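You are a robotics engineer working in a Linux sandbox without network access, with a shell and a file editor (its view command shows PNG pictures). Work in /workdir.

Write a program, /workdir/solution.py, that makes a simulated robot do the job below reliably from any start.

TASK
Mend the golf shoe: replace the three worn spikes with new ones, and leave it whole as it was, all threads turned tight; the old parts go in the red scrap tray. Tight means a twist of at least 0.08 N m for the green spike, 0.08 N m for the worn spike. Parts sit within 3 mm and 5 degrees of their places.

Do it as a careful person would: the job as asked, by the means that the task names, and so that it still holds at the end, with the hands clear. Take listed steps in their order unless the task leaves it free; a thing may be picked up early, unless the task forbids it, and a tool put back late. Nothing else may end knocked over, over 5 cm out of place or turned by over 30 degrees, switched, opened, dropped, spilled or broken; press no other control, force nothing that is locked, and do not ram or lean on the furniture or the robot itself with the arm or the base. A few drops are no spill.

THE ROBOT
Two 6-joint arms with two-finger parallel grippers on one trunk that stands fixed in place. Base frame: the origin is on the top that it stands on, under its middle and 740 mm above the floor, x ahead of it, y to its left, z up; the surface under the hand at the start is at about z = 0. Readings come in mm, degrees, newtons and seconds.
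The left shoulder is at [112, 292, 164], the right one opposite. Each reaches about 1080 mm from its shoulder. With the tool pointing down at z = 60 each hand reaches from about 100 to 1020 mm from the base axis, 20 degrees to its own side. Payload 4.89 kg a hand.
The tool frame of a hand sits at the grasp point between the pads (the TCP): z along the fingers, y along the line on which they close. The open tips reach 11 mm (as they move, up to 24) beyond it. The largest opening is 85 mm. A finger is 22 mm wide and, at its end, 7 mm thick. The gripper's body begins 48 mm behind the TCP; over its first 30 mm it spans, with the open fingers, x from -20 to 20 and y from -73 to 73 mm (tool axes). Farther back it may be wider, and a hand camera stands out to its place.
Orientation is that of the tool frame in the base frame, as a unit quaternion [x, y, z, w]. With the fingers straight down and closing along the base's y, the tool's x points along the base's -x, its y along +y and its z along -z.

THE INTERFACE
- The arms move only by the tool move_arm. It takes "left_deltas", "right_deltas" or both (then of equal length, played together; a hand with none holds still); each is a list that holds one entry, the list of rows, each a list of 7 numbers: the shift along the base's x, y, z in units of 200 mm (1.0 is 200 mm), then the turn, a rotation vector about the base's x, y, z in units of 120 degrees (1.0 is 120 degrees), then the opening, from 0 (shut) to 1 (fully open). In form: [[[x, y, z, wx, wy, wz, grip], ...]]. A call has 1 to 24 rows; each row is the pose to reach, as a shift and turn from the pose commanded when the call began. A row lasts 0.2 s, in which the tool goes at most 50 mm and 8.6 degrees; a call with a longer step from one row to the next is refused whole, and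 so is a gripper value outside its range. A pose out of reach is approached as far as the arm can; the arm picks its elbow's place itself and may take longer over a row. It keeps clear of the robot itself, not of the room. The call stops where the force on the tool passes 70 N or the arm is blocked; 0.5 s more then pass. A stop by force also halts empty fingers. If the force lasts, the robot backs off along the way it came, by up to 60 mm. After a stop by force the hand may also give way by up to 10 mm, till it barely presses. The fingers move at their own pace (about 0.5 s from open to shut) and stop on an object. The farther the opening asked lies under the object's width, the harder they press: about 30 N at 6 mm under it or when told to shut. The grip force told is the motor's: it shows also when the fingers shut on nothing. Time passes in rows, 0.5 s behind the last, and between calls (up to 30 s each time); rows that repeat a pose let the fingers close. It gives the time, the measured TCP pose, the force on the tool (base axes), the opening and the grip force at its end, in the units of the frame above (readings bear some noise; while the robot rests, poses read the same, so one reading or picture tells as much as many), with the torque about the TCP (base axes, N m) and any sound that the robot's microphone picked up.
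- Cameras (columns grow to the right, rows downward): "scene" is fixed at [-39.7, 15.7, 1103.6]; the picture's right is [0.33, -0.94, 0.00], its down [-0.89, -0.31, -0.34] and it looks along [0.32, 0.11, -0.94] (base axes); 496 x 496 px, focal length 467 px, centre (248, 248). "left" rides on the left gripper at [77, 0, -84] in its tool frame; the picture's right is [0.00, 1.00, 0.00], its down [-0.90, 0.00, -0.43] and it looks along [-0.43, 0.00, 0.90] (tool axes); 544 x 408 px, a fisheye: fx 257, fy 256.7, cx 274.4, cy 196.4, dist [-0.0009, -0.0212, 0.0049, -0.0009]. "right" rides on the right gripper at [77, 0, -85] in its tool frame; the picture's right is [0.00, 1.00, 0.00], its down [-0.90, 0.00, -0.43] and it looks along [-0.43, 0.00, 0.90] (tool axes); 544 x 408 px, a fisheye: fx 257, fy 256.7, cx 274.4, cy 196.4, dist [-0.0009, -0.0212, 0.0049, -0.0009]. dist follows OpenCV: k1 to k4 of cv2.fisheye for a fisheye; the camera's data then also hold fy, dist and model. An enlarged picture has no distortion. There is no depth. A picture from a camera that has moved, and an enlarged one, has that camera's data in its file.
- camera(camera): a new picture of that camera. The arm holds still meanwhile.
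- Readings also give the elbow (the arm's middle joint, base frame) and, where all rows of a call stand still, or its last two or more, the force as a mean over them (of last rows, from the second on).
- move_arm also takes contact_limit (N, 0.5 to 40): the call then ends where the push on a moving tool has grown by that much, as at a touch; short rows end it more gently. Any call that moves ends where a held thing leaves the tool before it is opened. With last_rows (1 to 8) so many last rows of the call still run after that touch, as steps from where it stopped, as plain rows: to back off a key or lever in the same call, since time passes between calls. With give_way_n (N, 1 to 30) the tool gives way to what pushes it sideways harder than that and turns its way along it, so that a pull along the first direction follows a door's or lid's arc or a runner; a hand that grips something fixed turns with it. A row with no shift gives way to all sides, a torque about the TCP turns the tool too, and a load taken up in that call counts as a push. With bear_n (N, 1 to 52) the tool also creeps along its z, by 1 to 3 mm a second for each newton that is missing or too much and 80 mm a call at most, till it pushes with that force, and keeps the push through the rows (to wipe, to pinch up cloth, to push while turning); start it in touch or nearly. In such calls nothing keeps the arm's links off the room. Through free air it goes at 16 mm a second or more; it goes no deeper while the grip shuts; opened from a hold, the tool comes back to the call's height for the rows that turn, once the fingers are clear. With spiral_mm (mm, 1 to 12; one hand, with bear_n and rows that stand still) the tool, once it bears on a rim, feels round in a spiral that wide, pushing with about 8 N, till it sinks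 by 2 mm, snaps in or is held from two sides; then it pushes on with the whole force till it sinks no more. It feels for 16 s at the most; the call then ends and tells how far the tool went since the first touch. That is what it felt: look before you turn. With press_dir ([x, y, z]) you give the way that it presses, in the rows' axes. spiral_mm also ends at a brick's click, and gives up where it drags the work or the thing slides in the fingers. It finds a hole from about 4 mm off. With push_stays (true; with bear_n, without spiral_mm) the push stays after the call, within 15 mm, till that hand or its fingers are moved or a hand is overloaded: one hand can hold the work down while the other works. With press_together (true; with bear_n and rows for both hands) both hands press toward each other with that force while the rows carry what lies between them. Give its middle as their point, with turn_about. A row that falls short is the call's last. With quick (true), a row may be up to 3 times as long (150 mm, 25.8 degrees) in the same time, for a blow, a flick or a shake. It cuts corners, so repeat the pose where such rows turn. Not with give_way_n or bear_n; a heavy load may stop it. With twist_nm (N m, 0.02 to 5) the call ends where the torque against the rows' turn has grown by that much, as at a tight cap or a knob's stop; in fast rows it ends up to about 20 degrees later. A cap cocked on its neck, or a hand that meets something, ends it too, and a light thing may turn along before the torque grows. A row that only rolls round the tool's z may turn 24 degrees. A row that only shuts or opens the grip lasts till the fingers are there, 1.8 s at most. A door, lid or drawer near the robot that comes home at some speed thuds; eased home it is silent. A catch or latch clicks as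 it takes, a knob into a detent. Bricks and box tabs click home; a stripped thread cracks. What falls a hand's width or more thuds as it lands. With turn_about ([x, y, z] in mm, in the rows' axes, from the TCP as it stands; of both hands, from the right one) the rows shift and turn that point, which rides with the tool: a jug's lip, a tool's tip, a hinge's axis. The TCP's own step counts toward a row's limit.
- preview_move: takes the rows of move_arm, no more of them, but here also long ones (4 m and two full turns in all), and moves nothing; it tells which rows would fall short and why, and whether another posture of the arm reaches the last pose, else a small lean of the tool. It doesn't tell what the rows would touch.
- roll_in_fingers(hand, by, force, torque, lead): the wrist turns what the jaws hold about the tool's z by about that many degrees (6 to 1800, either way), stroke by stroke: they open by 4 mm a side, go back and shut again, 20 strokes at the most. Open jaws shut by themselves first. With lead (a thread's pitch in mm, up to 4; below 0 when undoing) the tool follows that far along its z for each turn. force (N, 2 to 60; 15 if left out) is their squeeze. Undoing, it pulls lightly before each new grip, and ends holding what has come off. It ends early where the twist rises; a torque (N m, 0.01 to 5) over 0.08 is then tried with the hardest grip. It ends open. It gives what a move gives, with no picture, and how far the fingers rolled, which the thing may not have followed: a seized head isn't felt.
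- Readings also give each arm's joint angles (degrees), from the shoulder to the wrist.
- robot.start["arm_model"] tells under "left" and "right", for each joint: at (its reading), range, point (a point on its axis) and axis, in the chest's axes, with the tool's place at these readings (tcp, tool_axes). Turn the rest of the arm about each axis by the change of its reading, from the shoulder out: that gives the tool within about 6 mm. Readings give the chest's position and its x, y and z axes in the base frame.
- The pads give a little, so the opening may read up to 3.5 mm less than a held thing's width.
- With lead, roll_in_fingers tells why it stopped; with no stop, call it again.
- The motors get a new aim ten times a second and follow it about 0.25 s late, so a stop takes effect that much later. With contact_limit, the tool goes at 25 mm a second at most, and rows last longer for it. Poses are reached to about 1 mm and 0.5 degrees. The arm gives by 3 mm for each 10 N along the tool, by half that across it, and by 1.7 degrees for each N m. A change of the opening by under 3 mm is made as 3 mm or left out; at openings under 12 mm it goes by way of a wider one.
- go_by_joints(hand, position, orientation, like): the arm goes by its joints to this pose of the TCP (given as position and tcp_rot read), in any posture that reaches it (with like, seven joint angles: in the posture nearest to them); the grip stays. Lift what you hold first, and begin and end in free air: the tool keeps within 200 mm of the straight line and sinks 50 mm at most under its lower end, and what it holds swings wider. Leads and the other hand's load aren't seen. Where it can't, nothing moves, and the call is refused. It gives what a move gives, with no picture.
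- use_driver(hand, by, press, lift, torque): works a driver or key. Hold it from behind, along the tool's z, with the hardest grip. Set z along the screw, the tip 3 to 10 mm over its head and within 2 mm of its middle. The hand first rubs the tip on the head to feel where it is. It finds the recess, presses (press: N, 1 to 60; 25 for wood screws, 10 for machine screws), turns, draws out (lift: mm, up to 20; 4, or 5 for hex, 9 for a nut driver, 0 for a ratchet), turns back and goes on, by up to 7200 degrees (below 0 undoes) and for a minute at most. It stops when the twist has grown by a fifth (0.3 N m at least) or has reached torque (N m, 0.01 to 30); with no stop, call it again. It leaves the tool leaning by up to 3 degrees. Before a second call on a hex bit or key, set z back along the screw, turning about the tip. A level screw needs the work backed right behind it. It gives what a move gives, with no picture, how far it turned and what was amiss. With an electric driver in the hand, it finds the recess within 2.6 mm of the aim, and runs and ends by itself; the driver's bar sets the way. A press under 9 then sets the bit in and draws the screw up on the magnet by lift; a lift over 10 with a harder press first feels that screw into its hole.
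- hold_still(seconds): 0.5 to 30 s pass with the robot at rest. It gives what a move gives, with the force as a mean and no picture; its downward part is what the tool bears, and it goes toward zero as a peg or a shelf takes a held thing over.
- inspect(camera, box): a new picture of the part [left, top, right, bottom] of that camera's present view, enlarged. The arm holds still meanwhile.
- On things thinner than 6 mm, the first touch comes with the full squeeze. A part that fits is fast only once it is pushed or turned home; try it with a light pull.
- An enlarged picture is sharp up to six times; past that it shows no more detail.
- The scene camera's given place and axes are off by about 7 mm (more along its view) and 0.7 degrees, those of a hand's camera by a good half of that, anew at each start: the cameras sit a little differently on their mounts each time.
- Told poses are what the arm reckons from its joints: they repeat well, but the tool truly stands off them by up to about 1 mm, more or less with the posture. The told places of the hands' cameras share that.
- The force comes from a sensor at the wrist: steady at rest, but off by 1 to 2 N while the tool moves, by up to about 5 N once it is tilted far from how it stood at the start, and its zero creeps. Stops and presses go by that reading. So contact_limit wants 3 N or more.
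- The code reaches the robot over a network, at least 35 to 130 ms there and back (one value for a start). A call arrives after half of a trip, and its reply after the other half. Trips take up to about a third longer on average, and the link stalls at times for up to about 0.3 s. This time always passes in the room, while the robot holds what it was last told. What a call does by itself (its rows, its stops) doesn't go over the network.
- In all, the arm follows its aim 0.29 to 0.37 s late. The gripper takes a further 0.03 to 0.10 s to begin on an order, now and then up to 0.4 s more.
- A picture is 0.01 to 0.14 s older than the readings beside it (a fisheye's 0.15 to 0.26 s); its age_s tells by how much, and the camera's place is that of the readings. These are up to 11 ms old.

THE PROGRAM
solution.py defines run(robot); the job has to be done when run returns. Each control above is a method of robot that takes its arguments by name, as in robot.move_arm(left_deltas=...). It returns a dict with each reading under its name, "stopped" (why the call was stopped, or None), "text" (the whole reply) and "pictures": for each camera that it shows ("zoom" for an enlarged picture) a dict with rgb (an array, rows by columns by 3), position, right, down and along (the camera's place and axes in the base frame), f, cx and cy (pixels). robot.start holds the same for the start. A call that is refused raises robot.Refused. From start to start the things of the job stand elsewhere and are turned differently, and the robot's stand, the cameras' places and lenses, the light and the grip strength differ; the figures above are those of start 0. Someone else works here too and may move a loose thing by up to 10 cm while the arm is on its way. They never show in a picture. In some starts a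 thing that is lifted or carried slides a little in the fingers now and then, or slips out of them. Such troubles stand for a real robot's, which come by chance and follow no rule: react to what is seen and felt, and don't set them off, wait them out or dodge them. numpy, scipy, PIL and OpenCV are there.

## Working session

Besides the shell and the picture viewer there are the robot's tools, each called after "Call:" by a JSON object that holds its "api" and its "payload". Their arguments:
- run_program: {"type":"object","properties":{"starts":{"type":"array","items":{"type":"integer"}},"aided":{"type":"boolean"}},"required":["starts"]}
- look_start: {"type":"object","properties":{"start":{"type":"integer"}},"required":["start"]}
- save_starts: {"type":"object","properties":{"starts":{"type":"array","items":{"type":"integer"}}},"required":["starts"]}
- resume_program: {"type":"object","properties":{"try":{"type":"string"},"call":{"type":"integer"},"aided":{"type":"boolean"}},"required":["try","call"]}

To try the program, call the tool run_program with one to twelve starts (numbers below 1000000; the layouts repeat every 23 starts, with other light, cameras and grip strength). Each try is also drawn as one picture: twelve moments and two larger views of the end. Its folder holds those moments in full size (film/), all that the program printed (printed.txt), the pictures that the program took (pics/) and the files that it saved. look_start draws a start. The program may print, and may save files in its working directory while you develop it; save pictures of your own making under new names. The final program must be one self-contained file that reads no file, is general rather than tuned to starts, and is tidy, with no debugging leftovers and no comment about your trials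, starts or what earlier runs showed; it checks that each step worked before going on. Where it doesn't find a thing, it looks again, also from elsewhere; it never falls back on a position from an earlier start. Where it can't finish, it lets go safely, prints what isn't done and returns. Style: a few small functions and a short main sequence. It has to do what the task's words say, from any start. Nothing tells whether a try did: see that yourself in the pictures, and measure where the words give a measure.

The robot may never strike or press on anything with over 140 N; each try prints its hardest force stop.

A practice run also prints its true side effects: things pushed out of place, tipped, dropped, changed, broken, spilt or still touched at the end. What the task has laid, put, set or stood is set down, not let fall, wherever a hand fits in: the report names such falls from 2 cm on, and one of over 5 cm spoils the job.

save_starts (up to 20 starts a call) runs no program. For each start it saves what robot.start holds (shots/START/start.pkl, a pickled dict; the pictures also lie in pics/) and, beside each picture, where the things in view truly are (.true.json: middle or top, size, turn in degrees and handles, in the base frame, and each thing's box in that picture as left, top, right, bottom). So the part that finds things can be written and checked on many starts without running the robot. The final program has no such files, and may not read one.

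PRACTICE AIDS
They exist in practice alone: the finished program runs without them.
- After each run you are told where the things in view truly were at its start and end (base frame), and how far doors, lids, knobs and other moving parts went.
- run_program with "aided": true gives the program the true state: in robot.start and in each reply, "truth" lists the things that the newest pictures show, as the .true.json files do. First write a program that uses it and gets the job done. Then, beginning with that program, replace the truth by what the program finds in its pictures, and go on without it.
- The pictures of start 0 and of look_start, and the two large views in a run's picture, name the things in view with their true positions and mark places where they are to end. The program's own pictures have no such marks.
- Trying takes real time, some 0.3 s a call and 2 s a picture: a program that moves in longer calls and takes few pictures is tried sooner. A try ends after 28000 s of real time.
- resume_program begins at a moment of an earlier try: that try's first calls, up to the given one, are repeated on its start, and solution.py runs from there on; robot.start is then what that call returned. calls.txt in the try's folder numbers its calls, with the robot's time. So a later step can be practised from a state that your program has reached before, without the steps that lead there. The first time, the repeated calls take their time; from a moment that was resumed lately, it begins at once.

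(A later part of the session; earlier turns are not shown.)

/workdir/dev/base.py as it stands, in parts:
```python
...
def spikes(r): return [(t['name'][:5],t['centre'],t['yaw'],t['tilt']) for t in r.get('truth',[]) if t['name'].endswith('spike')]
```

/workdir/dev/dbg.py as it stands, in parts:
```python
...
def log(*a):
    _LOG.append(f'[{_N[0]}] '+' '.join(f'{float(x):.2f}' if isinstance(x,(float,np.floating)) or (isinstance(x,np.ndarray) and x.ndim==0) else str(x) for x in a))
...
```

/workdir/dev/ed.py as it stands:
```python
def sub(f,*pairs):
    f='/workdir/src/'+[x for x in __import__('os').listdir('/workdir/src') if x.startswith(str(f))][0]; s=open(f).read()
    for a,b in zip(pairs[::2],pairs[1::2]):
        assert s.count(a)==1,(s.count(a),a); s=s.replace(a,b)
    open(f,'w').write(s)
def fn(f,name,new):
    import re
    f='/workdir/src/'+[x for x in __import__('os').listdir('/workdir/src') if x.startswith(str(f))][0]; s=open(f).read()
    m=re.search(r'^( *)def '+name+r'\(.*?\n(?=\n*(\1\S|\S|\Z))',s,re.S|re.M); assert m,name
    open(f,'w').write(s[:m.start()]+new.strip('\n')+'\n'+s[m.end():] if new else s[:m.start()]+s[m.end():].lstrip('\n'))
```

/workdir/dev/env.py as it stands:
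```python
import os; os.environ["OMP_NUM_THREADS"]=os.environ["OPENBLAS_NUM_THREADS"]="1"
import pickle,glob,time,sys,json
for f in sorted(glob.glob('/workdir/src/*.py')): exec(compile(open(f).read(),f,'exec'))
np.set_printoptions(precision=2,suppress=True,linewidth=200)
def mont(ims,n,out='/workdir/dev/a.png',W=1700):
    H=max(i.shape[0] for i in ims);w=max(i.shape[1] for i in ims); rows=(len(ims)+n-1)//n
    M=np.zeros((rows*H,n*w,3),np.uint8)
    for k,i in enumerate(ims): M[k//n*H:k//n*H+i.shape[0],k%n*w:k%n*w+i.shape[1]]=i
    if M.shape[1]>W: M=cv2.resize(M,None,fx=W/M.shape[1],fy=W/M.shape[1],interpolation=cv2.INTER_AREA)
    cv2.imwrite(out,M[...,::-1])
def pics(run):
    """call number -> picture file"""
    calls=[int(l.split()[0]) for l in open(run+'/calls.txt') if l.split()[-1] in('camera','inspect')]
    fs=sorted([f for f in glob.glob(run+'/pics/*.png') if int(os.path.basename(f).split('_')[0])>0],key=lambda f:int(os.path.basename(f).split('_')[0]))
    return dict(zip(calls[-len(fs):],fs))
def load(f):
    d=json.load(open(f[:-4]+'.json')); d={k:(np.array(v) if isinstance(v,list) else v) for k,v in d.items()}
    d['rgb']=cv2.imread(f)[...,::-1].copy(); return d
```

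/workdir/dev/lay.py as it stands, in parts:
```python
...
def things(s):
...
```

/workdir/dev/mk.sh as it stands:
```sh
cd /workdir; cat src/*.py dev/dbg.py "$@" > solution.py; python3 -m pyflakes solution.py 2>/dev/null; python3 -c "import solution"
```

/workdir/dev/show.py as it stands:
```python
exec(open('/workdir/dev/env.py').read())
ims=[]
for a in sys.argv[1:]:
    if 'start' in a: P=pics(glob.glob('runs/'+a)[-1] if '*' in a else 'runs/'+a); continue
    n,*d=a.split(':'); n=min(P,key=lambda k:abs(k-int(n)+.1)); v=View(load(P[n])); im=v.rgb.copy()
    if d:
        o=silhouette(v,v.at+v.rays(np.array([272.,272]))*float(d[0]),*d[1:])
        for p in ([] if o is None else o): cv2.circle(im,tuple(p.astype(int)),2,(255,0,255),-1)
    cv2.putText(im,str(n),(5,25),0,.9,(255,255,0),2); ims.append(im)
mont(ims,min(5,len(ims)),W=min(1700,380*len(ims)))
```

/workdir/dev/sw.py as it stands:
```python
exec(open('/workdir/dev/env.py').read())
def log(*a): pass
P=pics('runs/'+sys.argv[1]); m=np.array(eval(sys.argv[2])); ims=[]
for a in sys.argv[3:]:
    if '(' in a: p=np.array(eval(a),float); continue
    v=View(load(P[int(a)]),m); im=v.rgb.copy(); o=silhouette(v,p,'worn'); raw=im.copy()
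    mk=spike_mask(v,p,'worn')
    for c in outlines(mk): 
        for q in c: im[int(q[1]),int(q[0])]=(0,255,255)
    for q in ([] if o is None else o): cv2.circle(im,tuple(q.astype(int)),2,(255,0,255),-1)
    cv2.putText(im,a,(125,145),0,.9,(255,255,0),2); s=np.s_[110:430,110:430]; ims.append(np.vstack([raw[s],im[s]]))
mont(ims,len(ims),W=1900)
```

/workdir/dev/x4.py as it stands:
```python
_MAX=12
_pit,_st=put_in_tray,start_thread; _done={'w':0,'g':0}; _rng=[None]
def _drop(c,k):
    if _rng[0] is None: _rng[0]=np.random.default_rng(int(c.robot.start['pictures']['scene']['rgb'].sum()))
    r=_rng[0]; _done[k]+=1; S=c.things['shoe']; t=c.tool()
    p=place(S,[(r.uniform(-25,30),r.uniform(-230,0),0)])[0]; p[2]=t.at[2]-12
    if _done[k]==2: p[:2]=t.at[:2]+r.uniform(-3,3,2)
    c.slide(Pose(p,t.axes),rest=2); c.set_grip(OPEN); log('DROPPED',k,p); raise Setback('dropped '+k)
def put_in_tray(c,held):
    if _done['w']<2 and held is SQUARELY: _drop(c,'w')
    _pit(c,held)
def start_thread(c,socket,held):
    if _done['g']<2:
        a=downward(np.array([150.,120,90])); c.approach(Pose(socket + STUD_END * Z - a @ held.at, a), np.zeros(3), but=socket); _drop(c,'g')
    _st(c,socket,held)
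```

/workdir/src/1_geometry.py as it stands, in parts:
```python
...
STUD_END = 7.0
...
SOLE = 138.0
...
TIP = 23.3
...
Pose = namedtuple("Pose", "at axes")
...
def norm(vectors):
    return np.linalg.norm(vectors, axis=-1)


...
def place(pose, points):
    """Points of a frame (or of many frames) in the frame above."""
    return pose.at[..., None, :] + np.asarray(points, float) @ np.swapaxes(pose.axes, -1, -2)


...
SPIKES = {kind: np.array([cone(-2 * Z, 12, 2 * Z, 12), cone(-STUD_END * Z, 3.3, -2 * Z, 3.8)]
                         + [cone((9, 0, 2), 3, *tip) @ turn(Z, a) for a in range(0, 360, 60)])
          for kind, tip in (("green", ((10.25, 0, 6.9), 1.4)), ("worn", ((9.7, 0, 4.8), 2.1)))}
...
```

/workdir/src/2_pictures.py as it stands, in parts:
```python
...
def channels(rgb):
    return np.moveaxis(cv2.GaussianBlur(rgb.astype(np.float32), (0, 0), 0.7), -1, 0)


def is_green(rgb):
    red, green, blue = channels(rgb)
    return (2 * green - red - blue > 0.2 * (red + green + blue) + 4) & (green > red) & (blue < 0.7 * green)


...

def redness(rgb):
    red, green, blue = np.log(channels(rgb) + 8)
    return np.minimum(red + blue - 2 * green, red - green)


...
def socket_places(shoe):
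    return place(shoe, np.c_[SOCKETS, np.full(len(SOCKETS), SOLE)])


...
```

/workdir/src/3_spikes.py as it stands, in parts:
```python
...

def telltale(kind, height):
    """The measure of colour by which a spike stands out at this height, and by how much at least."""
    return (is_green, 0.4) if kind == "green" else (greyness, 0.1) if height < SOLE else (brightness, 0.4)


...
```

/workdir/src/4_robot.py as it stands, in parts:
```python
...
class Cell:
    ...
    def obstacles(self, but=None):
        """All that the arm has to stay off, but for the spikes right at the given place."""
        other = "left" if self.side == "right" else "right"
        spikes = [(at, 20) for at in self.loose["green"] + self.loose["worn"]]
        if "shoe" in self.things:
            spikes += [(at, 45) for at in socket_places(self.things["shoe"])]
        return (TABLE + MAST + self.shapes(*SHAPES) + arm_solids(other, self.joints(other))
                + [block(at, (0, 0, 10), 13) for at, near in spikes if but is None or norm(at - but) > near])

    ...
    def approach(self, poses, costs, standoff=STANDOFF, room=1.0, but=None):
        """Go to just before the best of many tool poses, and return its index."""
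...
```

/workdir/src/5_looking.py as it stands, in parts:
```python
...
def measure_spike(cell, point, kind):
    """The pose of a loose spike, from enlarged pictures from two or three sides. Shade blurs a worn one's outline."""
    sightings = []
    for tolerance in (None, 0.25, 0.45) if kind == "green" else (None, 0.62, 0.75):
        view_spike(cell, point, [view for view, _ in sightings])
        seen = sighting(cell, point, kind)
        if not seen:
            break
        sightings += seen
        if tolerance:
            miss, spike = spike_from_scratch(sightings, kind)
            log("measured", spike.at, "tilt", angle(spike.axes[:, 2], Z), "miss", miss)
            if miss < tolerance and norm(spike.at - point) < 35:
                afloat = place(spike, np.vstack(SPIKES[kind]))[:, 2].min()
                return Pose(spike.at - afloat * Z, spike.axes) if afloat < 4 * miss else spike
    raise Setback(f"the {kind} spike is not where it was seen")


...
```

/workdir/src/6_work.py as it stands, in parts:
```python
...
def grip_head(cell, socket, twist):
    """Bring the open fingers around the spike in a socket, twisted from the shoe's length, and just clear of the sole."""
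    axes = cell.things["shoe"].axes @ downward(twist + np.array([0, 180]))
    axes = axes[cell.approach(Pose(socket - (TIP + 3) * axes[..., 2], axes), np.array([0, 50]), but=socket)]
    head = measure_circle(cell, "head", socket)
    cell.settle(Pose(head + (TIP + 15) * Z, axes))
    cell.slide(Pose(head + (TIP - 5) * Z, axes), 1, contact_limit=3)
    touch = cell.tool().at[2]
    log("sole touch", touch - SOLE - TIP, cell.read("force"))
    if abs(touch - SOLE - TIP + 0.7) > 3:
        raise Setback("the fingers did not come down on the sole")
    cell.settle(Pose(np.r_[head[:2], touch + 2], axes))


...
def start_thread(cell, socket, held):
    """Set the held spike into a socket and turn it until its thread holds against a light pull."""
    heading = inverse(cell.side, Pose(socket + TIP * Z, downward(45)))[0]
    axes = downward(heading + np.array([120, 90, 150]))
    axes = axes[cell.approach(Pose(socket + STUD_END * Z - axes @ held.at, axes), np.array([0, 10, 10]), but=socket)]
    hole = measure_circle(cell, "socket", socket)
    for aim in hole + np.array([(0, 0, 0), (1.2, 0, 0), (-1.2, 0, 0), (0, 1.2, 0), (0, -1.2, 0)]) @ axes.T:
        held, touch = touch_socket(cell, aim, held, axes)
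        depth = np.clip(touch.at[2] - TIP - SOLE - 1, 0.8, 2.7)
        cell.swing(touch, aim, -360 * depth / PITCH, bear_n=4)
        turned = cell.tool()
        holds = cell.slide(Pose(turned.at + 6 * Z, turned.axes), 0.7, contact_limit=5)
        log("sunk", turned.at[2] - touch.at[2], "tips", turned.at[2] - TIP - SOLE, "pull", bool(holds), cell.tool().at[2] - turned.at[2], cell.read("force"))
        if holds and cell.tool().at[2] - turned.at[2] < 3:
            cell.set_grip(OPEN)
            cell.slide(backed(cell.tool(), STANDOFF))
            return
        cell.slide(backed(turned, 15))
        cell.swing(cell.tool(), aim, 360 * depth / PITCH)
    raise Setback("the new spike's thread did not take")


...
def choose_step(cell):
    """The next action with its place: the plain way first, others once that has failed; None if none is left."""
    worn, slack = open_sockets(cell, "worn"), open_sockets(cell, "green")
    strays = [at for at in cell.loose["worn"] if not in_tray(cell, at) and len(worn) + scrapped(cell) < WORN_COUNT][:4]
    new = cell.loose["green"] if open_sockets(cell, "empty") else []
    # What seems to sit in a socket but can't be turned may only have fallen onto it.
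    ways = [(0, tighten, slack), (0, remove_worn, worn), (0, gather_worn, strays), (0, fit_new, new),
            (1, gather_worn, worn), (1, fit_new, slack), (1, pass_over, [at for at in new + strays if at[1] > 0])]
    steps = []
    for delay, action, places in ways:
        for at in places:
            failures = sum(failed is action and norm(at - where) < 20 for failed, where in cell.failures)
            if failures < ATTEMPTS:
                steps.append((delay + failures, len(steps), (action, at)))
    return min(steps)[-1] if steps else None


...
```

```bash
cd /workdir; sh dev/mk.sh; F='grep -v -e circle -e sole.touch -e ].gap -e insert -e ].held -e sunk -e carry -e ].tray -e ].touch -e put.down -e calib'; for s in 118 105; do echo == $s; cut -c1-175 runs/038_start$s/log.txt | $F | sed -E 's/\[ *-?[0-9]+\. +-?[0-9]+\. +9\.\]/t/g; s/the twist at the wrist rose to the torque asked for/TQ/' | awk -F'[][]' '$2<760'; done
```

```text
== 118
[44] survey 4 ggwwggw [] G t t t W t
[55] unscrew it has come off its thread and is still held -430.00 23.00 44.00 [-1.6  0.1 34.4] [  58.4 -146.4]
[59] DROPPED w [232.  -24.2 199.6]
[59] ## Setback: dropped w
[107] survey 12 ggewggw [] G t t t W [232. -24. 144.]
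[119] unscrew it has come off its thread and is still held -430.00 23.00 43.40 [-1.3  0.1 33.9] [  49.3 -155.7]
[123] DROPPED w [259.2  18.2 199.7]
[123] ## Setback: dropped w
[166] survey 11 ggewggw [] G t t t W [232. -24. 144.] t
[179] unscrew it has come off its thread and is still held -420.00 23.00 44.20 [-1.   0.3 34.5] [  41.  -154.1]
[239] survey 12 ggewgge [] G t t t W [232. -24. 144.] t
[247] measured [232.  -24.1 146.1] tilt 12.78 miss 0.35
[249] grasp [-0.  -0.  21.8] pitch 0.00 skew 0.00 tilt 12.78
[282] survey 4 ggewgge [] G t t t W
[290] measured [322.4 166.7   7.3] tilt 1.15 miss 0.24
[293] grasp [ 0.  -0.  21.8] pitch 0.00 skew 0.00 tilt 1.15
[308] DROPPED g [256.4 -27.1 190.2]
[308] ## Setback: dropped g
[323] survey 4 ggewgge [] G [256. -24. 144.] t t W [256. -24. 144.]
[330] measured [256.2 -26.2 145.6] tilt 1.06 miss 0.16
[332] grasp [ 0.  -0.  21.8] pitch 0.00 skew 0.00 tilt 1.06
[345] DROPPED g [ 217.6 -105.6  190.2]
[345] ## Setback: dropped g
[361] survey 4 ggewggg [] G t t W
[372] tighten the force on the tool passed its limit at 82 N (the readings are from after the stop); the commanded pose is now the measured one 153.00 [-2.1 -1.3 34.9] [ 41.2 
[383] tighten TQ 39.00 [-1.  -0.  25.3] [41.2  8.6] [0.  0.4 0.2]
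[395] tighten TQ 1.00 [-0.9 -0.1 25.6] [41.  18.3] [ 0.5 -0.3  0.8]
[411] survey 4 ggewggg [] G t t W
[418] measured [179.7 223.1   7.2] tilt 0.24 miss 0.12
[420] grasp [ 0.   0.  21.8] pitch 0.00 skew 0.00 tilt 0.24
[452] tighten TQ 26.00 [-1.3  0.1 25.7] [58.3 -2.7] [0.8 0.5 1.1]
[463] tighten TQ 1.00 [-0.9  0.2 26. ] [58.3 36.2] [-0.1 -0.7  0.4]
[479] survey 4 gggwggg [] G t W
[490] unscrew TQ -8.00 34.70 0.00 [ 0.6 -0.9 24.8] [49.3 78.1]
[490] ## Setback: the worn spike did not come out
[505] survey 4 gggwggg [] G t W
[508] ## Setback: the worn spike is not where it was seen
[522] survey 4 gggwggg [] G t W
[532] unscrew TQ -7.00 35.10 0.10 [ 0.4 -0.7 26.6] [49.  77.1]
[532] ## Setback: the worn spike did not come out
[547] survey 4 gggwggg [] G t W
[550] ## Setback: the worn spike is not where it was seen
[564] survey 4 gggwggg [] G t W
[571] unscrew TQ -8.00 35.10 0.00 [ 0.4 -1.1 26. ] [49.2 76.7]
[571] ## Setback: the worn spike did not come out
[587] survey 4 gggwggg [] G t W
[590] ## Setback: the worn spike is not where it was seen
[605] survey 4 gggwggg [] G t W
[608] ## Setback: the worn spike is not where it was seen
[622] survey 4 gggwggg [] G t W
[635] survey 4 gggwggg [] G t W
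[648] survey 4 gggwggg [] G t W
[661] survey 4 gggwggg [] G t W
[663] ## Not done: 1 worn spikes are in the shoe; 1 worn spikes are not in the tray; 1 sockets lack a tight new spike
[663] cpu 272.36
== 105
[44] survey 4 ggwwggw [] G t t t W
[56] unscrew it has come off its thread and is still held -430.00 23.20 30.90 [ 0.5 -0.3 34.6] [  58.3 -146.5]
[60] DROPPED w [ 253.6 -108.2  199.5]
[60] ## Setback: dropped w
[103] survey 12 ggewggw [] G t t t W [ 254. -122.  144.]
[116] unscrew it has come off its thread and is still held -430.00 23.20 30.80 [ 0.7 -0.3 34.6] [  49.1 -156.2]
[120] DROPPED w [256.4  16.7 199.1]
[120] ## Setback: dropped w
[162] survey 11 ggeeggw [] G t t t W [ 252. -122.  144.]
[172] unscrew it has come off its thread and is still held -420.00 23.20 30.30 [ 0.2 -0.1 35.3] [  41.2 -153.8]
[229] survey 12 ggeegge [] G t t t W
[236] measured [376.5 200.6   7.3] tilt 0.48 miss 0.06
[238] grasp [-0.  -0.  21.8] pitch 0.00 skew 0.00 tilt 0.48
[252] DROPPED g [257.4 115.1 189.8]
[252] ## Setback: dropped g
[293] survey 11 ggeegge [] G t [260. 114. 144.] t W [258. 112. 144.]
[301] measured [256.8 114.8 147.2] tilt 159.34 miss 0.56
[304] grasp [ 4.  -0.  19.3] pitch 140.00 skew 0.00 tilt 19.34
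[305] ## Setback: the fingers met something on the way to the spike
[346] survey 11 ggeegge [] G t [260. 114. 144.] t W [258. 112. 144.] [ 260. -122.  144.]
[354] ## Setback: the worn spike is not where it was seen
[394] survey 11 ggeegge [] G [260. 114. 144.] t t W [258. 112. 144.] [ 260. -122.  144.]
[401] measured [256.7 114.3 144.7] tilt 0.23 miss 0.32
[404] measured [256.7 114.2 144.8] tilt 0.53 miss 0.25
[406] grasp [ 0.  -0.  21.8] pitch 0.00 skew 0.00 tilt 0.53
[408] ## Setback: the fingers met something on the way to the spike
[450] survey 11 ggeegge [] G t [260. 112. 144.] t W [256. 112. 144.]
[459] measured [216.  364.6   7.2] tilt 0.50 miss 0.14
[462] grasp [-4.   0.  21.8] pitch 0.00 skew 0.00 tilt 0.50
[476] DROPPED g [204.2  62.4 189.2]
[476] ## Setback: dropped g
[523] survey 12 gggegge [] G [260. 112. 144.] t W [256. 112. 144.] [ 260. -122.  144.]
[531] tighten None 360.00 [ 0.2 -0.9 26.2] [58.4 28.6] [ 0.  -0.1 -0.2]
[543] tighten None 360.00 [ 0.7 -0.1 25.4] [58.3 28.2] [ 0.1 -0.1 -0.1]
[555] tighten TQ 322.00 [-0.5 -0.6 24.3] [58.4 30.5] [ 0.2 -0.2  0.3]
[567] tighten TQ 95.00 [ 0.4 -0.4 24.7] [ 58.4 151.4] [ 0.5  0.4 -0.1]
[568] ## Setback: the new spike did not come tight
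[608] survey 11 gggegge [] G t [260. 112. 144.] W [258. 112. 144.] [ 260. -122.  144.]
[614] measured [335.9 -72.2   7.5] tilt 11.18 miss 0.42
[617] measured [335.5 -72.5   6.8] tilt 0.08 miss 0.36
[620] grasp [-7.   0.  21.8] pitch 0.00 skew 0.00 tilt 0.08
[642] STOP stopped in row 14 (right hand): the force on the tool passed [252.0, 19.4, 163.0]
[656] tighten TQ 0.00 [ 1.3  0.2 24.5] [49.3 19.4] [ 0.2 -0.3  0.1]
[697] survey 11 gggggge [] G [260. 112. 144.] W [258. 112. 144.]
[710] tighten TQ 87.00 [ 0.5  0.  25. ] [ 58.4 127. ] [ 0.3 -0.2  0.4]
[722] tighten TQ 1.00 [ 1.1 -0.1 25.8] [58.4 35.3] [ 0.6 -0.2  0.2]
```

```bash
cd /workdir && for s in 108 119; do echo == $s; cut -c1-150 runs/038_start$s/log.txt | grep -e measured -e grasp -e '##' -e DROPPED -e tighten -e STOP| sed -E 's/the twist at the wrist rose to the torque asked for/TQ/' | head -32; done; echo; grep -h "held thing left" runs/0[123]*/log.txt | sed -E 's/.*(\[[-0-9., ]+\])$/\1/' | sort -u | tr '\n' ' '
```

```text
== 108
[56] DROPPED w [218.9 -67.2 198.8]
[56] ## Setback: dropped w
[116] DROPPED w [254.6 -31.7 198.6]
[116] ## Setback: dropped w
[230] measured [219.3 -67.2 145.4] tilt 1.45 miss 0.20
[232] grasp [-0.  -0.  21.8] pitch 0.00 skew 0.00 tilt 1.45
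[233] ## Setback: the fingers met something on the way to the spike
[281] measured [385.9 270.5   7. ] tilt 0.13 miss 0.09
[283] grasp [ 0.  -0.  21.8] pitch 0.00 skew 0.00 tilt 0.13
[284] ## Setback: the new spike has moved
[334] measured [198.  253.6   7.1] tilt 0.81 miss 0.20
[336] grasp [-0.  -0.  21.8] pitch 0.00 skew 0.00 tilt 0.81
[349] DROPPED g [209.2 -42.3 189.5]
[349] ## Setback: dropped g
[403] measured [235.5 -45.4 145.2] tilt 162.51 miss 0.37
[405] grasp [ 7.  -0.  20.1] pitch 139.14 skew 9.08 tilt 25.00
[406] ## Setback: the fingers met something on the way to the spike
[456] ## Setback: the worn spike is not where it was seen
[506] measured [344.5 -81.3   6.7] tilt 0.73 miss 0.16
[509] grasp [-4.   0.  21.8] pitch 0.00 skew 0.00 tilt 0.73
[523] DROPPED g [ 215.5 -156.7  189.4]
[523] ## Setback: dropped g
[577] tighten None 360.00 [-2.   1.9 29. ] [34.7  9.6] [-0.7 -1.  -1.3]
[589] tighten None 360.00 [ 0.2 -0.  30.5] [34.3  5.1] [-0.8 -0.8 -0.2]
[601] tighten None 360.00 [ 0.4  0.3 31.7] [34.3  4.9] [-0.4 -0.3 -0.1]
[613] tighten the grip shut on nothing 100.00 [ 1.5 -1.6 34.7] [ 33.5 -30.9] [-1.1 -0.5  0.1]
[614] ## Setback: the new spike did not come tight
[664] measured [236.  -46.5 144.2] tilt 178.85 miss 0.19
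[667] grasp [-7.  -0.  19.3] pitch 120.00 skew 0.00 tilt 61.06
[669] ## Setback: the fingers met something on the way to the spike
[722] measured [406.5 204.2   7. ] tilt 0.30 miss 0.11
[724] grasp [ 0.   0.  21.8] pitch 0.00 skew 0.00 tilt 0.30
== 119
[58] DROPPED w [219.6  89.5 199.5]
[58] ## Setback: dropped w
[124] DROPPED w [257.7 115.8 199.9]
[124] ## Setback: dropped w
[248] measured [218.4  89.2 147.9] tilt 7.44 miss 0.51
[250] grasp [ 0.  -0.  21.8] pitch 0.00 skew 0.00 tilt 7.44
[251] ## Setback: the fingers met something on the way to the spike
[303] measured [352.4 178.8   6.9] tilt 2.11 miss 0.30
[306] measured [352.5 178.7   7.3] tilt 1.66 miss 0.25
[310] grasp [-4.   0.  21.8] pitch 0.00 skew 0.00 tilt 1.66
[323] DROPPED g [252.2 152.9 189.6]
[323] ## Setback: dropped g
[375] measured [210.2 120.  149.4] tilt 24.21 miss 0.80
[378] measured [225.2 127.1 149.2] tilt 15.39 miss 0.71
[380] grasp [ 0.   0.  21.8] pitch 0.00 skew 0.00 tilt 15.39
[421] measured [ 297.  -193.3   10.6] tilt 175.49 miss 0.22
[425] grasp [-7.  -0.  19.3] pitch 140.00 skew 0.00 tilt 43.11
[498] measured [439.1 283.5   0.3] tilt 148.84 miss 0.77
[503] ## Setback: the worn spike is not where it was seen
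[562] ## Setback: the worn spike is not where it was seen
[617] measured [250.9 302.7   6.7] tilt 0.95 miss 0.22
[621] grasp [-4.   0.  21.8] pitch 0.00 skew 0.00 tilt 0.95
[633] DROPPED g [208.7 165.1 189.3]
[633] ## Setback: dropped g
[692] tighten None 360.00 [ 0.2  0.3 25.7] [63.4 33.9] [ 0.5  0.4 -0.2]
[700] tighten None 360.00 [-1.   0.4 25.4] [63.8 34.3] [0.3 0.4 0.1]
[710] tighten None 360.00 [-0.3  0.1 26. ] [63.6 34.4] [ 0.7  0.5 -0.2]
[722] tighten None 360.00 [-0.9  0.4 25.8] [63.6 33.7] [ 0.3  0.  -0.3]
[723] ## Setback: the new spike did not come tight
[774] measured [ 442.  -159.8   11.7] tilt 88.99 miss 0.27
[777] measured [ 442.4 -160.    11.4] tilt 90.97 miss 0.28
[779] grasp [ 0.  -0.  19.3] pitch 80.00 skew 0.00 tilt 11.25

[166.3, 242.3, 201.8] [170] STOP stopped in row 9 (right hand): the held thing left the tool; the commanded pose is now the measured one [200] STOP stopped in row 18 (right hand): the held thing left the tool; the commanded pose is now the measured one [201] STOP stopped in row 6 (right hand): the held thing left the tool; the commanded pose is now the measured one [232.2, 346.5, 146.6] [242] STOP stopped in row 5 (right hand): the held thing left the tool; the commanded pose is now the measured one [283] STOP stopped in row 9 (right hand): the held thing left the tool; the commanded pose is now the measured one [307.3, 98.3, 183.9] [308.4, 110.4, 199.7] [308] STOP stopped in row 6 (right hand): the held thing left the tool; the commanded pose is now the measured one [313.5, 403.5, 70.6] [323.0, 177.8, 58.6] [333.8, -32.2, 110.2] [344.8, 69.7, 78.2] [352] STOP stopped in row 15 (right hand): the held thing left the tool; the commanded pose is now the measured one [368.3, 123.7, 109.0] [368.4, 104.4, 187.9] [381.7, 95.1, 162.5] [408.4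, 166.1, 70.1] [428.4, 172.2, 94.0] [473] STOP stopped in row 10 (right hand): the held thing left the tool; the commanded pose is now the measured one [52] STOP stopped in row 13 (right hand): the held thing left the tool; the commanded pose is now the measured one [57] STOP stopped in row 13 (right hand): the held thing left the tool; the commanded pose is now the measured one 
```

```bash
cd /workdir && grep calib runs/038_start118/log.txt runs/038_start108/log.txt; M=$(grep -m1 calib runs/038_start118/log.txt | sed -E 's/.*\[ *(-?[0-9.]+) +(-?[0-9.]+) +(-?[0-9.]+) +(-?[0-9.]+) +(-?[0-9.]+) +(-?[0-9.]+) .*/[\1,\2,\3,\4,\5,\6]/'); python3 dev/sw.py 038_start118 "$M" "(258,16,138)" 508 550 590 "(232,-24,144)" $(grep inspect runs/038_start118/calls.txt | awk '$1>239 && $1<248{print $1}')
```

```text
runs/038_start118/log.txt:[31] calibration 6 [ 2.5 -2.6  4.2 -0.1  0.2 -0.2 -2.1  3.1  0.1] 0.10
runs/038_start108/log.txt:[30] calibration 6 [ 1.   2.6  4.  -0.2 -0.1  0.1  4.4  0.7 -0.1] 0.12
```

View /workdir/dev/a.png

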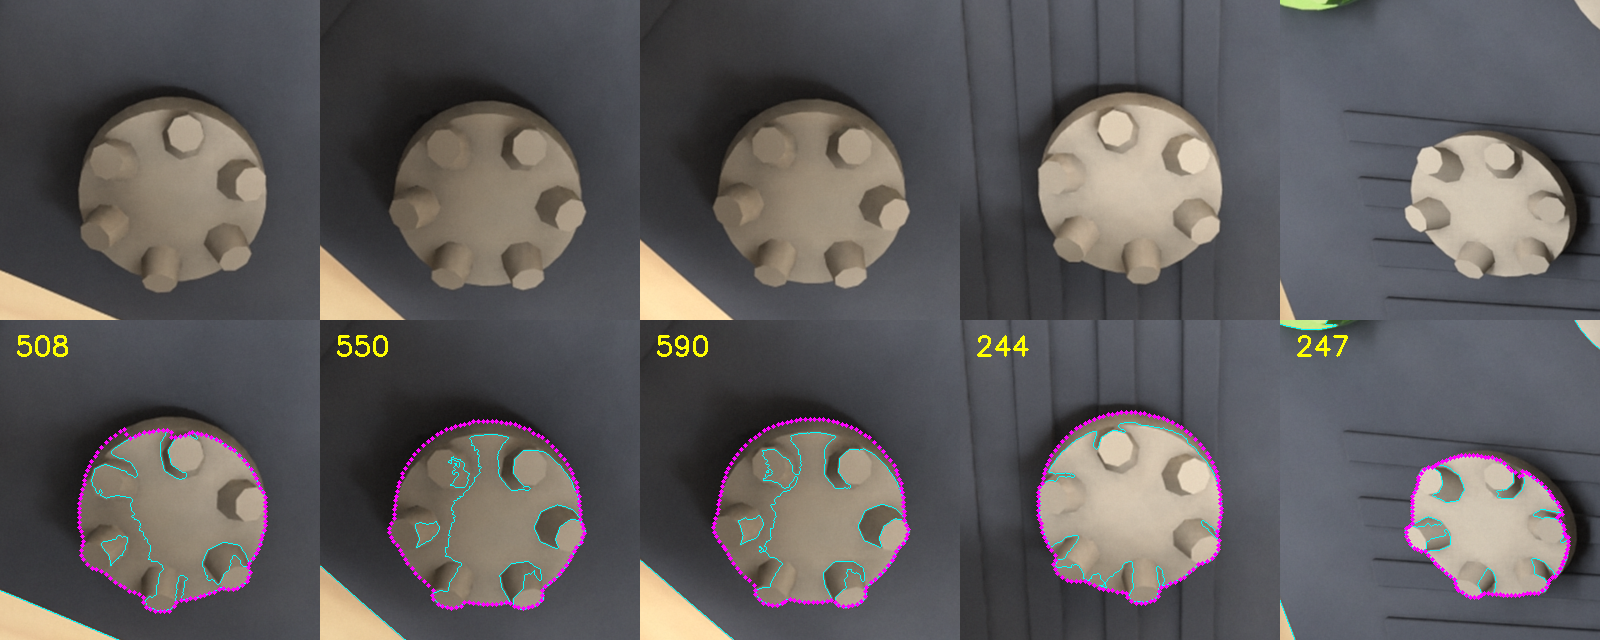

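```bash
cd /workdir && cp -r src dev/src_v036 && python3 - <<'E'
import sys; sys.path.insert(0,'dev')
from ed import *
sub(2,'''def redness(rgb):''','''def warmth(rgb):
    """High on a worn spike, as against the sole and new spikes."""
    red, green, blue = np.log(channels(rgb) + 8)
    return np.where(is_green(rgb), -1, red - blue)


def redness(rgb):''')
fn(3,'telltale','''
def ground(height):
    """The level on which a spike at this height lies: the table or the sole."""
    return SOLE if height > SOLE / 2 else 0.0


def telltale(kind, height):
    """The measure of colour by which a spike stands out at this height, and by how much at least."""
    return (is_green, 0.4) if kind == "green" else (warmth, 0.2) if ground(height) == SOLE else (greyness, 0.1)
''')
sub(5,'afloat = place(spike, np.vstack(SPIKES[kind]))[:, 2].min()\n                return Pose(spike.at - afloat * Z, spike.axes) if afloat < 4 * miss else spike',
'afloat = place(spike, np.vstack(SPIKES[kind]))[:, 2].min() - ground(point[2])\n                return Pose(spike.at - afloat * Z, spike.axes) if -1.5 < afloat < 5 * miss else spike')
sub(4,'''        spikes = [(at, 20) for at in self.loose["green"] + self.loose["worn"]]
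        if "shoe" in self.things:
            spikes += [(at, 45) for at in socket_places(self.things["shoe"])]
''','''        spikes = self.loose["green"] + self.loose["worn"]
        if "shoe" in self.things:
            spikes += list(socket_places(self.things["shoe"]))
''','for at, near in spikes if but is None or norm(at - but) > near]','for at in spikes if but is None or norm(at - but) > 18]')
sub(6,'''    axes = axes[cell.approach(Pose(socket + STUD_END * Z - axes @ held.at, axes), np.array([0, 10, 10]), but=socket)]
''','''    axes = axes[cell.approach(Pose(socket + (STUD_END + 10) * Z - axes @ held.at, axes), np.array([0, 10, 10]), 25)]
''',
'''    axes = axes[cell.approach(Pose(socket - (TIP + 3) * axes[..., 2], axes), np.array([0, 50]), but=socket)]
''','''    axes = axes[cell.approach(Pose(socket - (TIP + 13) * axes[..., 2], axes), np.array([0, 50]), 25)]
''',
'''    # What seems to sit in a socket but can't be turned may only have fallen onto it.
    ways = [(0, tighten, slack), (0, remove_worn, worn), (0, gather_worn, strays), (0, fit_new, new),
            (1, gather_worn, worn), (1, fit_new, slack), (1, pass_over''','''    # What seems to sit in a socket may only have fallen onto it, so both turning and lifting are tried.
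    ways = [(0, gather_worn, strays), (0, remove_worn, worn), (0, fit_new, slack + new),
            (1, gather_worn, worn), (1, tighten, slack), (1, pass_over''')
E
sh dev/mk.sh; grep -n "ways = " -B6 -A10 src/6_work.py
```

```text
237-def choose_step(cell):
238-    """The next action with its place: the plain way first, others once that has failed; None if none is left."""
239-    worn, slack = open_sockets(cell, "worn"), open_sockets(cell, "green")
240-    strays = [at for at in cell.loose["worn"] if not in_tray(cell, at) and len(worn) + scrapped(cell) < WORN_COUNT][:4]
241-    new = cell.loose["green"] if open_sockets(cell, "empty") else []
242-    # What seems to sit in a socket may only have fallen onto it, so both turning and lifting are tried.
243:    ways = [(0, gather_worn, strays), (0, remove_worn, worn), (0, fit_new, slack + new),
244-            (1, gather_worn, worn), (1, tighten, slack), (1, pass_over, [at for at in new + strays if at[1] > 0])]
245-    steps = []
246-    for delay, action, places in ways:
247-        for at in places:
248-            failures = sum(failed is action and norm(at - where) < 20 for failed, where in cell.failures)
249-            if failures < ATTEMPTS:
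250-                steps.append((delay + failures, len(steps), (action, at)))
251-    return min(steps)[-1] if steps else None
252-
253-
```

Call:
{"api": "resume_program", "payload": {"try": "038_start118", "call": 347}}

```text
start 118: the program ran to its end; ended at 1726 s after 354 calls; force stops 0; side effects: none; picture: runs/039_start118/film.png
truly, at the start (base frame, mm): green spike middle [255.0, -106.0, 141.0], turned -90.0 degrees; green spike middle [199.0, 301.0, 8.0], turned 119.0 degrees; green spike middle [321.0, 167.0, 8.0], turned -171.0 degrees; green spike middle [207.0, 16.0, 141.0], turned -90.0 degrees; green spike middle [259.0, 66.0, 141.0], turned -90.0 degrees; green spike middle [179.0, 223.0, 8.0], turned 108.0 degrees; green spike middle [228.0, 116.0, 141.0], turned -90.0 degrees; worn spike middle [215.0, -106.0, 141.0], turned -90.0 degrees; worn spike middle [258.0, 16.0, 141.0], turned -90.0 degrees; worn spike middle [202.0, 66.0, 141.0], turned -90.0 degrees; red scrap tray top [310.0, -270.0, 4.0], turned -90.0 degrees; leaflet middle [502.0, 400.0, 133.0], turned -104.0 degrees; red scrap tray middle [310.0, -270.0, 13.0], turned -90.0 degrees; spike holder middle [300.0, 270.0, 9.0], turned -90.0 degrees
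truly, at the end (base frame, mm): green spike middle [255.0, -106.0, 141.0], turned -90.0 degrees; green spike middle [202.0, 66.0, 141.0], turned 101.0 degrees; green spike middle [215.0, -106.0, 144.0], turned -2.0 degrees; green spike middle [207.0, 16.0, 141.0], turned -90.0 degrees; green spike middle [259.0, 66.0, 141.0], turned -90.0 degrees; green spike middle [258.0, 16.0, 141.0], turned -51.0 degrees; green spike middle [228.0, 116.0, 141.0], turned -90.0 degrees; worn spike middle [311.0, -267.0, 12.0], turned -75.0 degrees; worn spike middle [311.0, -229.0, 12.0], turned -140.0 degrees; worn spike middle [311.0, -305.0, 12.0], turned -125.0 degrees; red scrap tray top [310.0, -270.0, 4.0], turned -90.0 degrees
[57] Setback: the worn spike did not come out
[150] Setback: the worn spike did not come out
[179] Setback: the spike does not come away
[354] The shoe is mended.
```

```bash
cd /workdir && cut -c1-190 runs/039_start118/log.txt | grep -v -e circle -e sole.touch -e carry -e survey| awk -F'[][]' '$2<215 && ($2<80 || $2>140)'
```

```text
[33] calibration 6 [ 3.1 -3.1  3.6 -0.2 -0.  -0.2 -2.3  3.9 60.1] 0.16
[57] unscrew the twist at the wrist rose to the torque asked for -8.00 35.10 0.10 [ 0.5  0.1 25.8] [48.9 77.5]
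[57] ## Setback: the worn spike did not come out
[150] unscrew the twist at the wrist rose to the torque asked for -8.00 35.10 0.10 [ 0.2  0.  26.1] [49.  76.9]
[150] ## Setback: the worn spike did not come out
[173] measured [258.7  15.6 143.4] tilt 0.42 miss 0.13
[175] grasp [-0.  -0.  21.8] pitch 0.00 skew 0.00 tilt 0.42
[178] gap 24.20 [0.5 0.  1.2]
[179] ## Setback: the spike does not come away
[185] put down [420.  20.   0.] lean 0.00 tilt 0.00 drop 0.00
[187] touch [0.5 0.  0.4] [0.6 0.3 1.5]
```

```bash
cd /workdir && sed -i 's/socket + STUD_END \* Z - a @ held.at, a), np.zeros(3), but=socket/socket + (STUD_END+10) * Z - a @ held.at, a), np.zeros(3), 25/' dev/x4.py && sh dev/mk.sh dev/x4.py
```

```text
(no output)
```

Call:
{"api": "run_program", "payload": {"starts": [118,108,119,104]}}

```text
start 118: the program ran to its end; ended at 1955 s after 781 calls; force stops 0; side effects: none; picture: runs/040_start118/film.png
truly, at the start (base frame, mm): green spike middle [255.0, -106.0, 141.0], turned -90.0 degrees; green spike middle [199.0, 301.0, 8.0], turned 119.0 degrees; green spike middle [321.0, 167.0, 8.0], turned -171.0 degrees; green spike middle [207.0, 16.0, 141.0], turned -90.0 degrees; green spike middle [259.0, 66.0, 141.0], turned -90.0 degrees; green spike middle [179.0, 223.0, 8.0], turned 108.0 degrees; green spike middle [228.0, 116.0, 141.0], turned -90.0 degrees; worn spike middle [215.0, -106.0, 141.0], turned -90.0 degrees; worn spike middle [258.0, 16.0, 141.0], turned -90.0 degrees; worn spike middle [202.0, 66.0, 141.0], turned -90.0 degrees; red scrap tray top [310.0, -270.0, 4.0], turned -90.0 degrees; leaflet middle [502.0, 400.0, 133.0], turned -104.0 degrees; red scrap tray middle [310.0, -270.0, 13.0], turned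 -90.0 degrees; spike holder middle [300.0, 270.0, 9.0], turned -90.0 degrees
truly, at the end (base frame, mm): green spike middle [255.0, -106.0, 141.0], turned -90.0 degrees; green spike middle [258.0, 16.0, 141.0], turned 6.0 degrees; green spike middle [202.0, 66.0, 141.0], turned -165.0 degrees; green spike middle [207.0, 16.0, 141.0], turned -90.0 degrees; green spike middle [259.0, 66.0, 141.0], turned -90.0 degrees; green spike middle [215.0, -106.0, 141.0], turned -51.0 degrees; green spike middle [228.0, 116.0, 141.0], turned -90.0 degrees; worn spike middle [309.0, -308.0, 12.0], turned -135.0 degrees; worn spike middle [302.0, -239.0, 12.0], turned -11.0 degrees; worn spike middle [314.0, -267.0, 16.0], turned 177.0 degrees; red scrap tray top [310.0, -270.0, 4.0], turned -90.0 degrees
[58] Setback: dropped w
[168] Setback: dropped w
[225] Setback: the worn spike is not where it was seen
[368] Setback: dropped g
[439] Setback: dropped g
[781] The shoe is mended.

start 108: the program ran to its end; ended at 1670 s after 731 calls; force stops 0; side effects: none; picture: runs/040_start108/film.png
truly, at the start (base frame, mm): green spike middle [255.0, -156.0, 141.0], turned -90.0 degrees; green spike middle [198.0, 254.0, 8.0], turned -61.0 degrees; green spike middle [386.0, 271.0, 8.0], turned -54.0 degrees; green spike middle [207.0, -34.0, 141.0], turned -90.0 degrees; green spike middle [259.0, 16.0, 141.0], turned -90.0 degrees; green spike middle [345.0, -81.0, 8.0], turned -139.0 degrees; green spike middle [228.0, 66.0, 141.0], turned -90.0 degrees; worn spike middle [215.0, -156.0, 141.0], turned -90.0 degrees; worn spike middle [258.0, -34.0, 141.0], turned -90.0 degrees; worn spike middle [202.0, 16.0, 141.0], turned -90.0 degrees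; red scrap tray top [310.0, -320.0, 4.0], turned -90.0 degrees; leaflet middle [623.0, 298.0, 133.0], turned -89.0 degrees; red scrap tray middle [310.0, -320.0, 13.0], turned -90.0 degrees
truly, at the end (base frame, mm): green spike middle [255.0, -156.0, 141.0], turned -90.0 degrees; green spike middle [202.0, 16.0, 141.0], turned -39.0 degrees; green spike middle [258.0, -34.0, 141.0], turned -92.0 degrees; green spike middle [207.0, -34.0, 141.0], turned -90.0 degrees; green spike middle [259.0, 16.0, 141.0], turned -90.0 degrees; green spike middle [215.0, -156.0, 141.0], turned -42.0 degrees; green spike middle [228.0, 66.0, 141.0], turned -90.0 degrees; worn spike middle [310.0, -279.0, 12.0], turned -135.0 degrees; worn spike middle [310.0, -361.0, 12.0], turned -117.0 degrees; worn spike middle [324.0, -318.0, 12.0], turned -132.0 degrees; red scrap tray top [310.0, -320.0, 4.0], turned -90.0 degrees
[58] Setback: dropped w
[159] Setback: dropped w
[232] Setback: dropped g
[316] Setback: dropped g
[355] Setback: the spike has shifted in the fingers
[535] Setback: the worn spike did not come out
[564] Setback: the spike does not come away
[731] The shoe is mended.

start 119: the program ran to its end; ended at 2039 s after 864 calls; force stops 0; side effects: none; picture: runs/040_start119/film.png
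truly, at the start (base frame, mm): green spike middle [255.0, -6.0, 141.0], turned -90.0 degrees; green spike middle [381.0, 465.0, 8.0], turned -117.0 degrees; green spike middle [352.0, 179.0, 8.0], turned 54.0 degrees; green spike middle [207.0, 116.0, 141.0], turned -90.0 degrees; green spike middle [259.0, 166.0, 141.0], turned -90.0 degrees; green spike middle [251.0, 302.0, 8.0], turned -50.0 degrees; green spike middle [228.0, 216.0, 141.0], turned -90.0 degrees; worn spike middle [215.0, -6.0, 141.0], turned -90.0 degrees; worn spike middle [258.0, 116.0, 141.0], turned -90.0 degrees; worn spike middle [202.0, 166.0, 141.0], turned -90.0 degrees; red scrap tray top [310.0, -170.0, 4.0], turned -90.0 degrees; leaflet middle [558.0, 461.0, 133.0], turned -104.0 degrees
truly, at the end (base frame, mm): green spike middle [255.0, -6.0, 141.0], turned -90.0 degrees; green spike middle [202.0, 166.0, 141.0], turned -73.0 degrees; green spike middle [243.0, 155.0, 147.0], turned 41.0 degrees; green spike middle [207.0, 116.0, 141.0], turned -90.0 degrees; green spike middle [259.0, 166.0, 141.0], turned -90.0 degrees; green spike middle [215.0, -6.0, 141.0], turned 34.0 degrees; green spike middle [228.0, 216.0, 141.0], turned -90.0 degrees; worn spike middle [310.0, -209.0, 12.0], turned -135.0 degrees; worn spike middle [310.0, -128.0, 12.0], turned -56.0 degrees; worn spike middle [321.0, -169.0, 12.0], turned -153.0 degrees; red scrap tray top [310.0, -170.0, 4.0], turned -90.0 degrees; spike holder middle [293.0, 388.0, 9.0], turned -84.0 degrees; red scrap tray middle [310.0, -170.0, 13.0], turned -90.0 degrees
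[58] Setback: dropped w
[120] Setback: the fingers missed the spike
[197] Setback: something is in the way of setting the spike down
[307] Setback: dropped w
[388] Setback: dropped g
[414] Setback: the green spike is not where it was seen
[452] Setback: dropped g
[664] Setback: the worn spike did not come out
[694] Setback: the spike does not come away
[800] Setback: the green spike is not where it was seen
[835] Setback: the camera could not be calibrated
[864] Setback: the green spike is not where it was seen

start 104: the program ran to its end; ended at 1425 s after 657 calls; force stops 0; side effects: none; picture: runs/040_start104/film.png
truly, at the start (base frame, mm): green spike middle [255.0, -56.0, 141.0], turned -90.0 degrees; green spike middle [287.0, 222.0, 8.0], turned -90.0 degrees; green spike middle [193.0, 271.0, 8.0], turned -16.0 degrees; green spike middle [207.0, 66.0, 141.0], turned -90.0 degrees; green spike middle [259.0, 116.0, 141.0], turned -90.0 degrees; green spike middle [119.0, 148.0, 8.0], turned -178.0 degrees; green spike middle [228.0, 166.0, 141.0], turned -90.0 degrees; worn spike middle [215.0, -56.0, 141.0], turned -90.0 degrees; worn spike middle [258.0, 66.0, 141.0], turned -90.0 degrees; worn spike middle [202.0, 116.0, 141.0], turned -90.0 degrees; red scrap tray top [310.0, -220.0, 4.0], turned -90.0 degrees; leaflet middle [493.0, 425.0, 133.0], turned -88.0 degrees; spike holder middle [300.0, 320.0, 9.0], turned -90.0 degrees; red scrap tray middle [310.0, -220.0, 13.0], turned -90.0 degrees
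truly, at the end (base frame, mm): green spike middle [255.0, -56.0, 141.0], turned -90.0 degrees; green spike middle [202.0, 116.0, 141.0], turned -72.0 degrees; green spike middle [215.0, -56.0, 141.0], turned 31.0 degrees; green spike middle [207.0, 66.0, 141.0], turned -90.0 degrees; green spike middle [259.0, 116.0, 141.0], turned -90.0 degrees; green spike middle [258.0, 66.0, 141.0], turned -15.0 degrees; green spike middle [228.0, 166.0, 141.0], turned -90.0 degrees; worn spike middle [310.0, -259.0, 12.0], turned -135.0 degrees; worn spike middle [296.0, -200.0, 12.0], turned 179.0 degrees; worn spike middle [324.0, -217.0, 12.0], turned -103.0 degrees; red scrap tray top [310.0, -220.0, 4.0], turned -90.0 degrees; red scrap tray middle [310.0, -220.0, 13.0], turned -90.0 degrees
[60] Setback: dropped w
[158] Setback: dropped w
[236] Setback: dropped g
[322] Setback: dropped g
[355] Setback: the spike does not come away
[657] The shoe is mended.
```

```bash
cd /workdir && sh dev/mk.sh
```

```text
(no output)
```

```bash
cd /workdir && cut -c1-170 runs/040_start119/log.txt | grep -v -e circle -e sole.touch -e survey| awk -F'[][]' '($2>100 && $2<215) || ($2>400 && $2<416) || $2>790'; python3 dev/show.py 040_start119 $(grep inspect runs/040_start119/calls.txt | awk '($1>185 && $1<197) || ($1>790 && $1<836){print $1}')
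```

```text
[112] measured [220.   90.  145.9] tilt 2.33 miss 0.17
[114] grasp [-0.   0.  21.8] pitch 0.00 skew 0.00 tilt 2.33
[119] gap 0.00 [-0.1 -0.1 -0.2]
[120] ## Setback: the fingers missed the spike
[173] measured [225.7  27.1 149.5] tilt 94.65 miss 0.30
[176] grasp [-4.   0.  19.3] pitch 40.00 skew 0.00 tilt 54.67
[181] gap 23.10 [ 0.6 -3.5 -2.4]
[183] carry [225.  69. 189.] [225. -81. 200.] [ 289. -169.  200.] [ 289. -169.   60.]
[194] put down [ 323.8 -168.9    4. ] lean -35.00 tilt 5.00 drop 6.12
[195] tray 1.00 0.43
[197] touch [-19.2   0.4  29.2] [1.8 1.  1.5]
[197] ## Setback: something is in the way of setting the spike down
[199] carry [ 270. -168.   89.] [ 440. -160.   64.]
[203] put down [ 440. -160.    0.] lean 0.00 tilt 0.00 drop 0.00
[205] touch [ 1.  -0.5 -0.4] [0.8 0.4 0.4]
[411] measured [257.  163.1 144.2] tilt 33.28 miss 0.76
[414] measured [247.  151.3 146.6] tilt 165.41 miss 0.69
[414] ## Setback: the green spike is not where it was seen
[796] measured [243.2 155.5 146.4] tilt 34.39 miss 0.51
[800] measured [243.6 155.8 145.7] tilt 10.42 miss 0.72
[800] ## Setback: the green spike is not where it was seen
[835] calibration 6 [ 6.4  0.7 13.5  0.8 -1.4  0.  -6.2 -4.5  6.1] 3.90
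[835] ## Setback: the camera could not be calibrated
[861] measured [242.8 155.3 147.2] tilt 151.59 miss 0.67
[864] measured [243.1 155.5 146.3] tilt 33.55 miss 0.54
[864] ## Setback: the green spike is not where it was seen
[864] cpu 357.73
```

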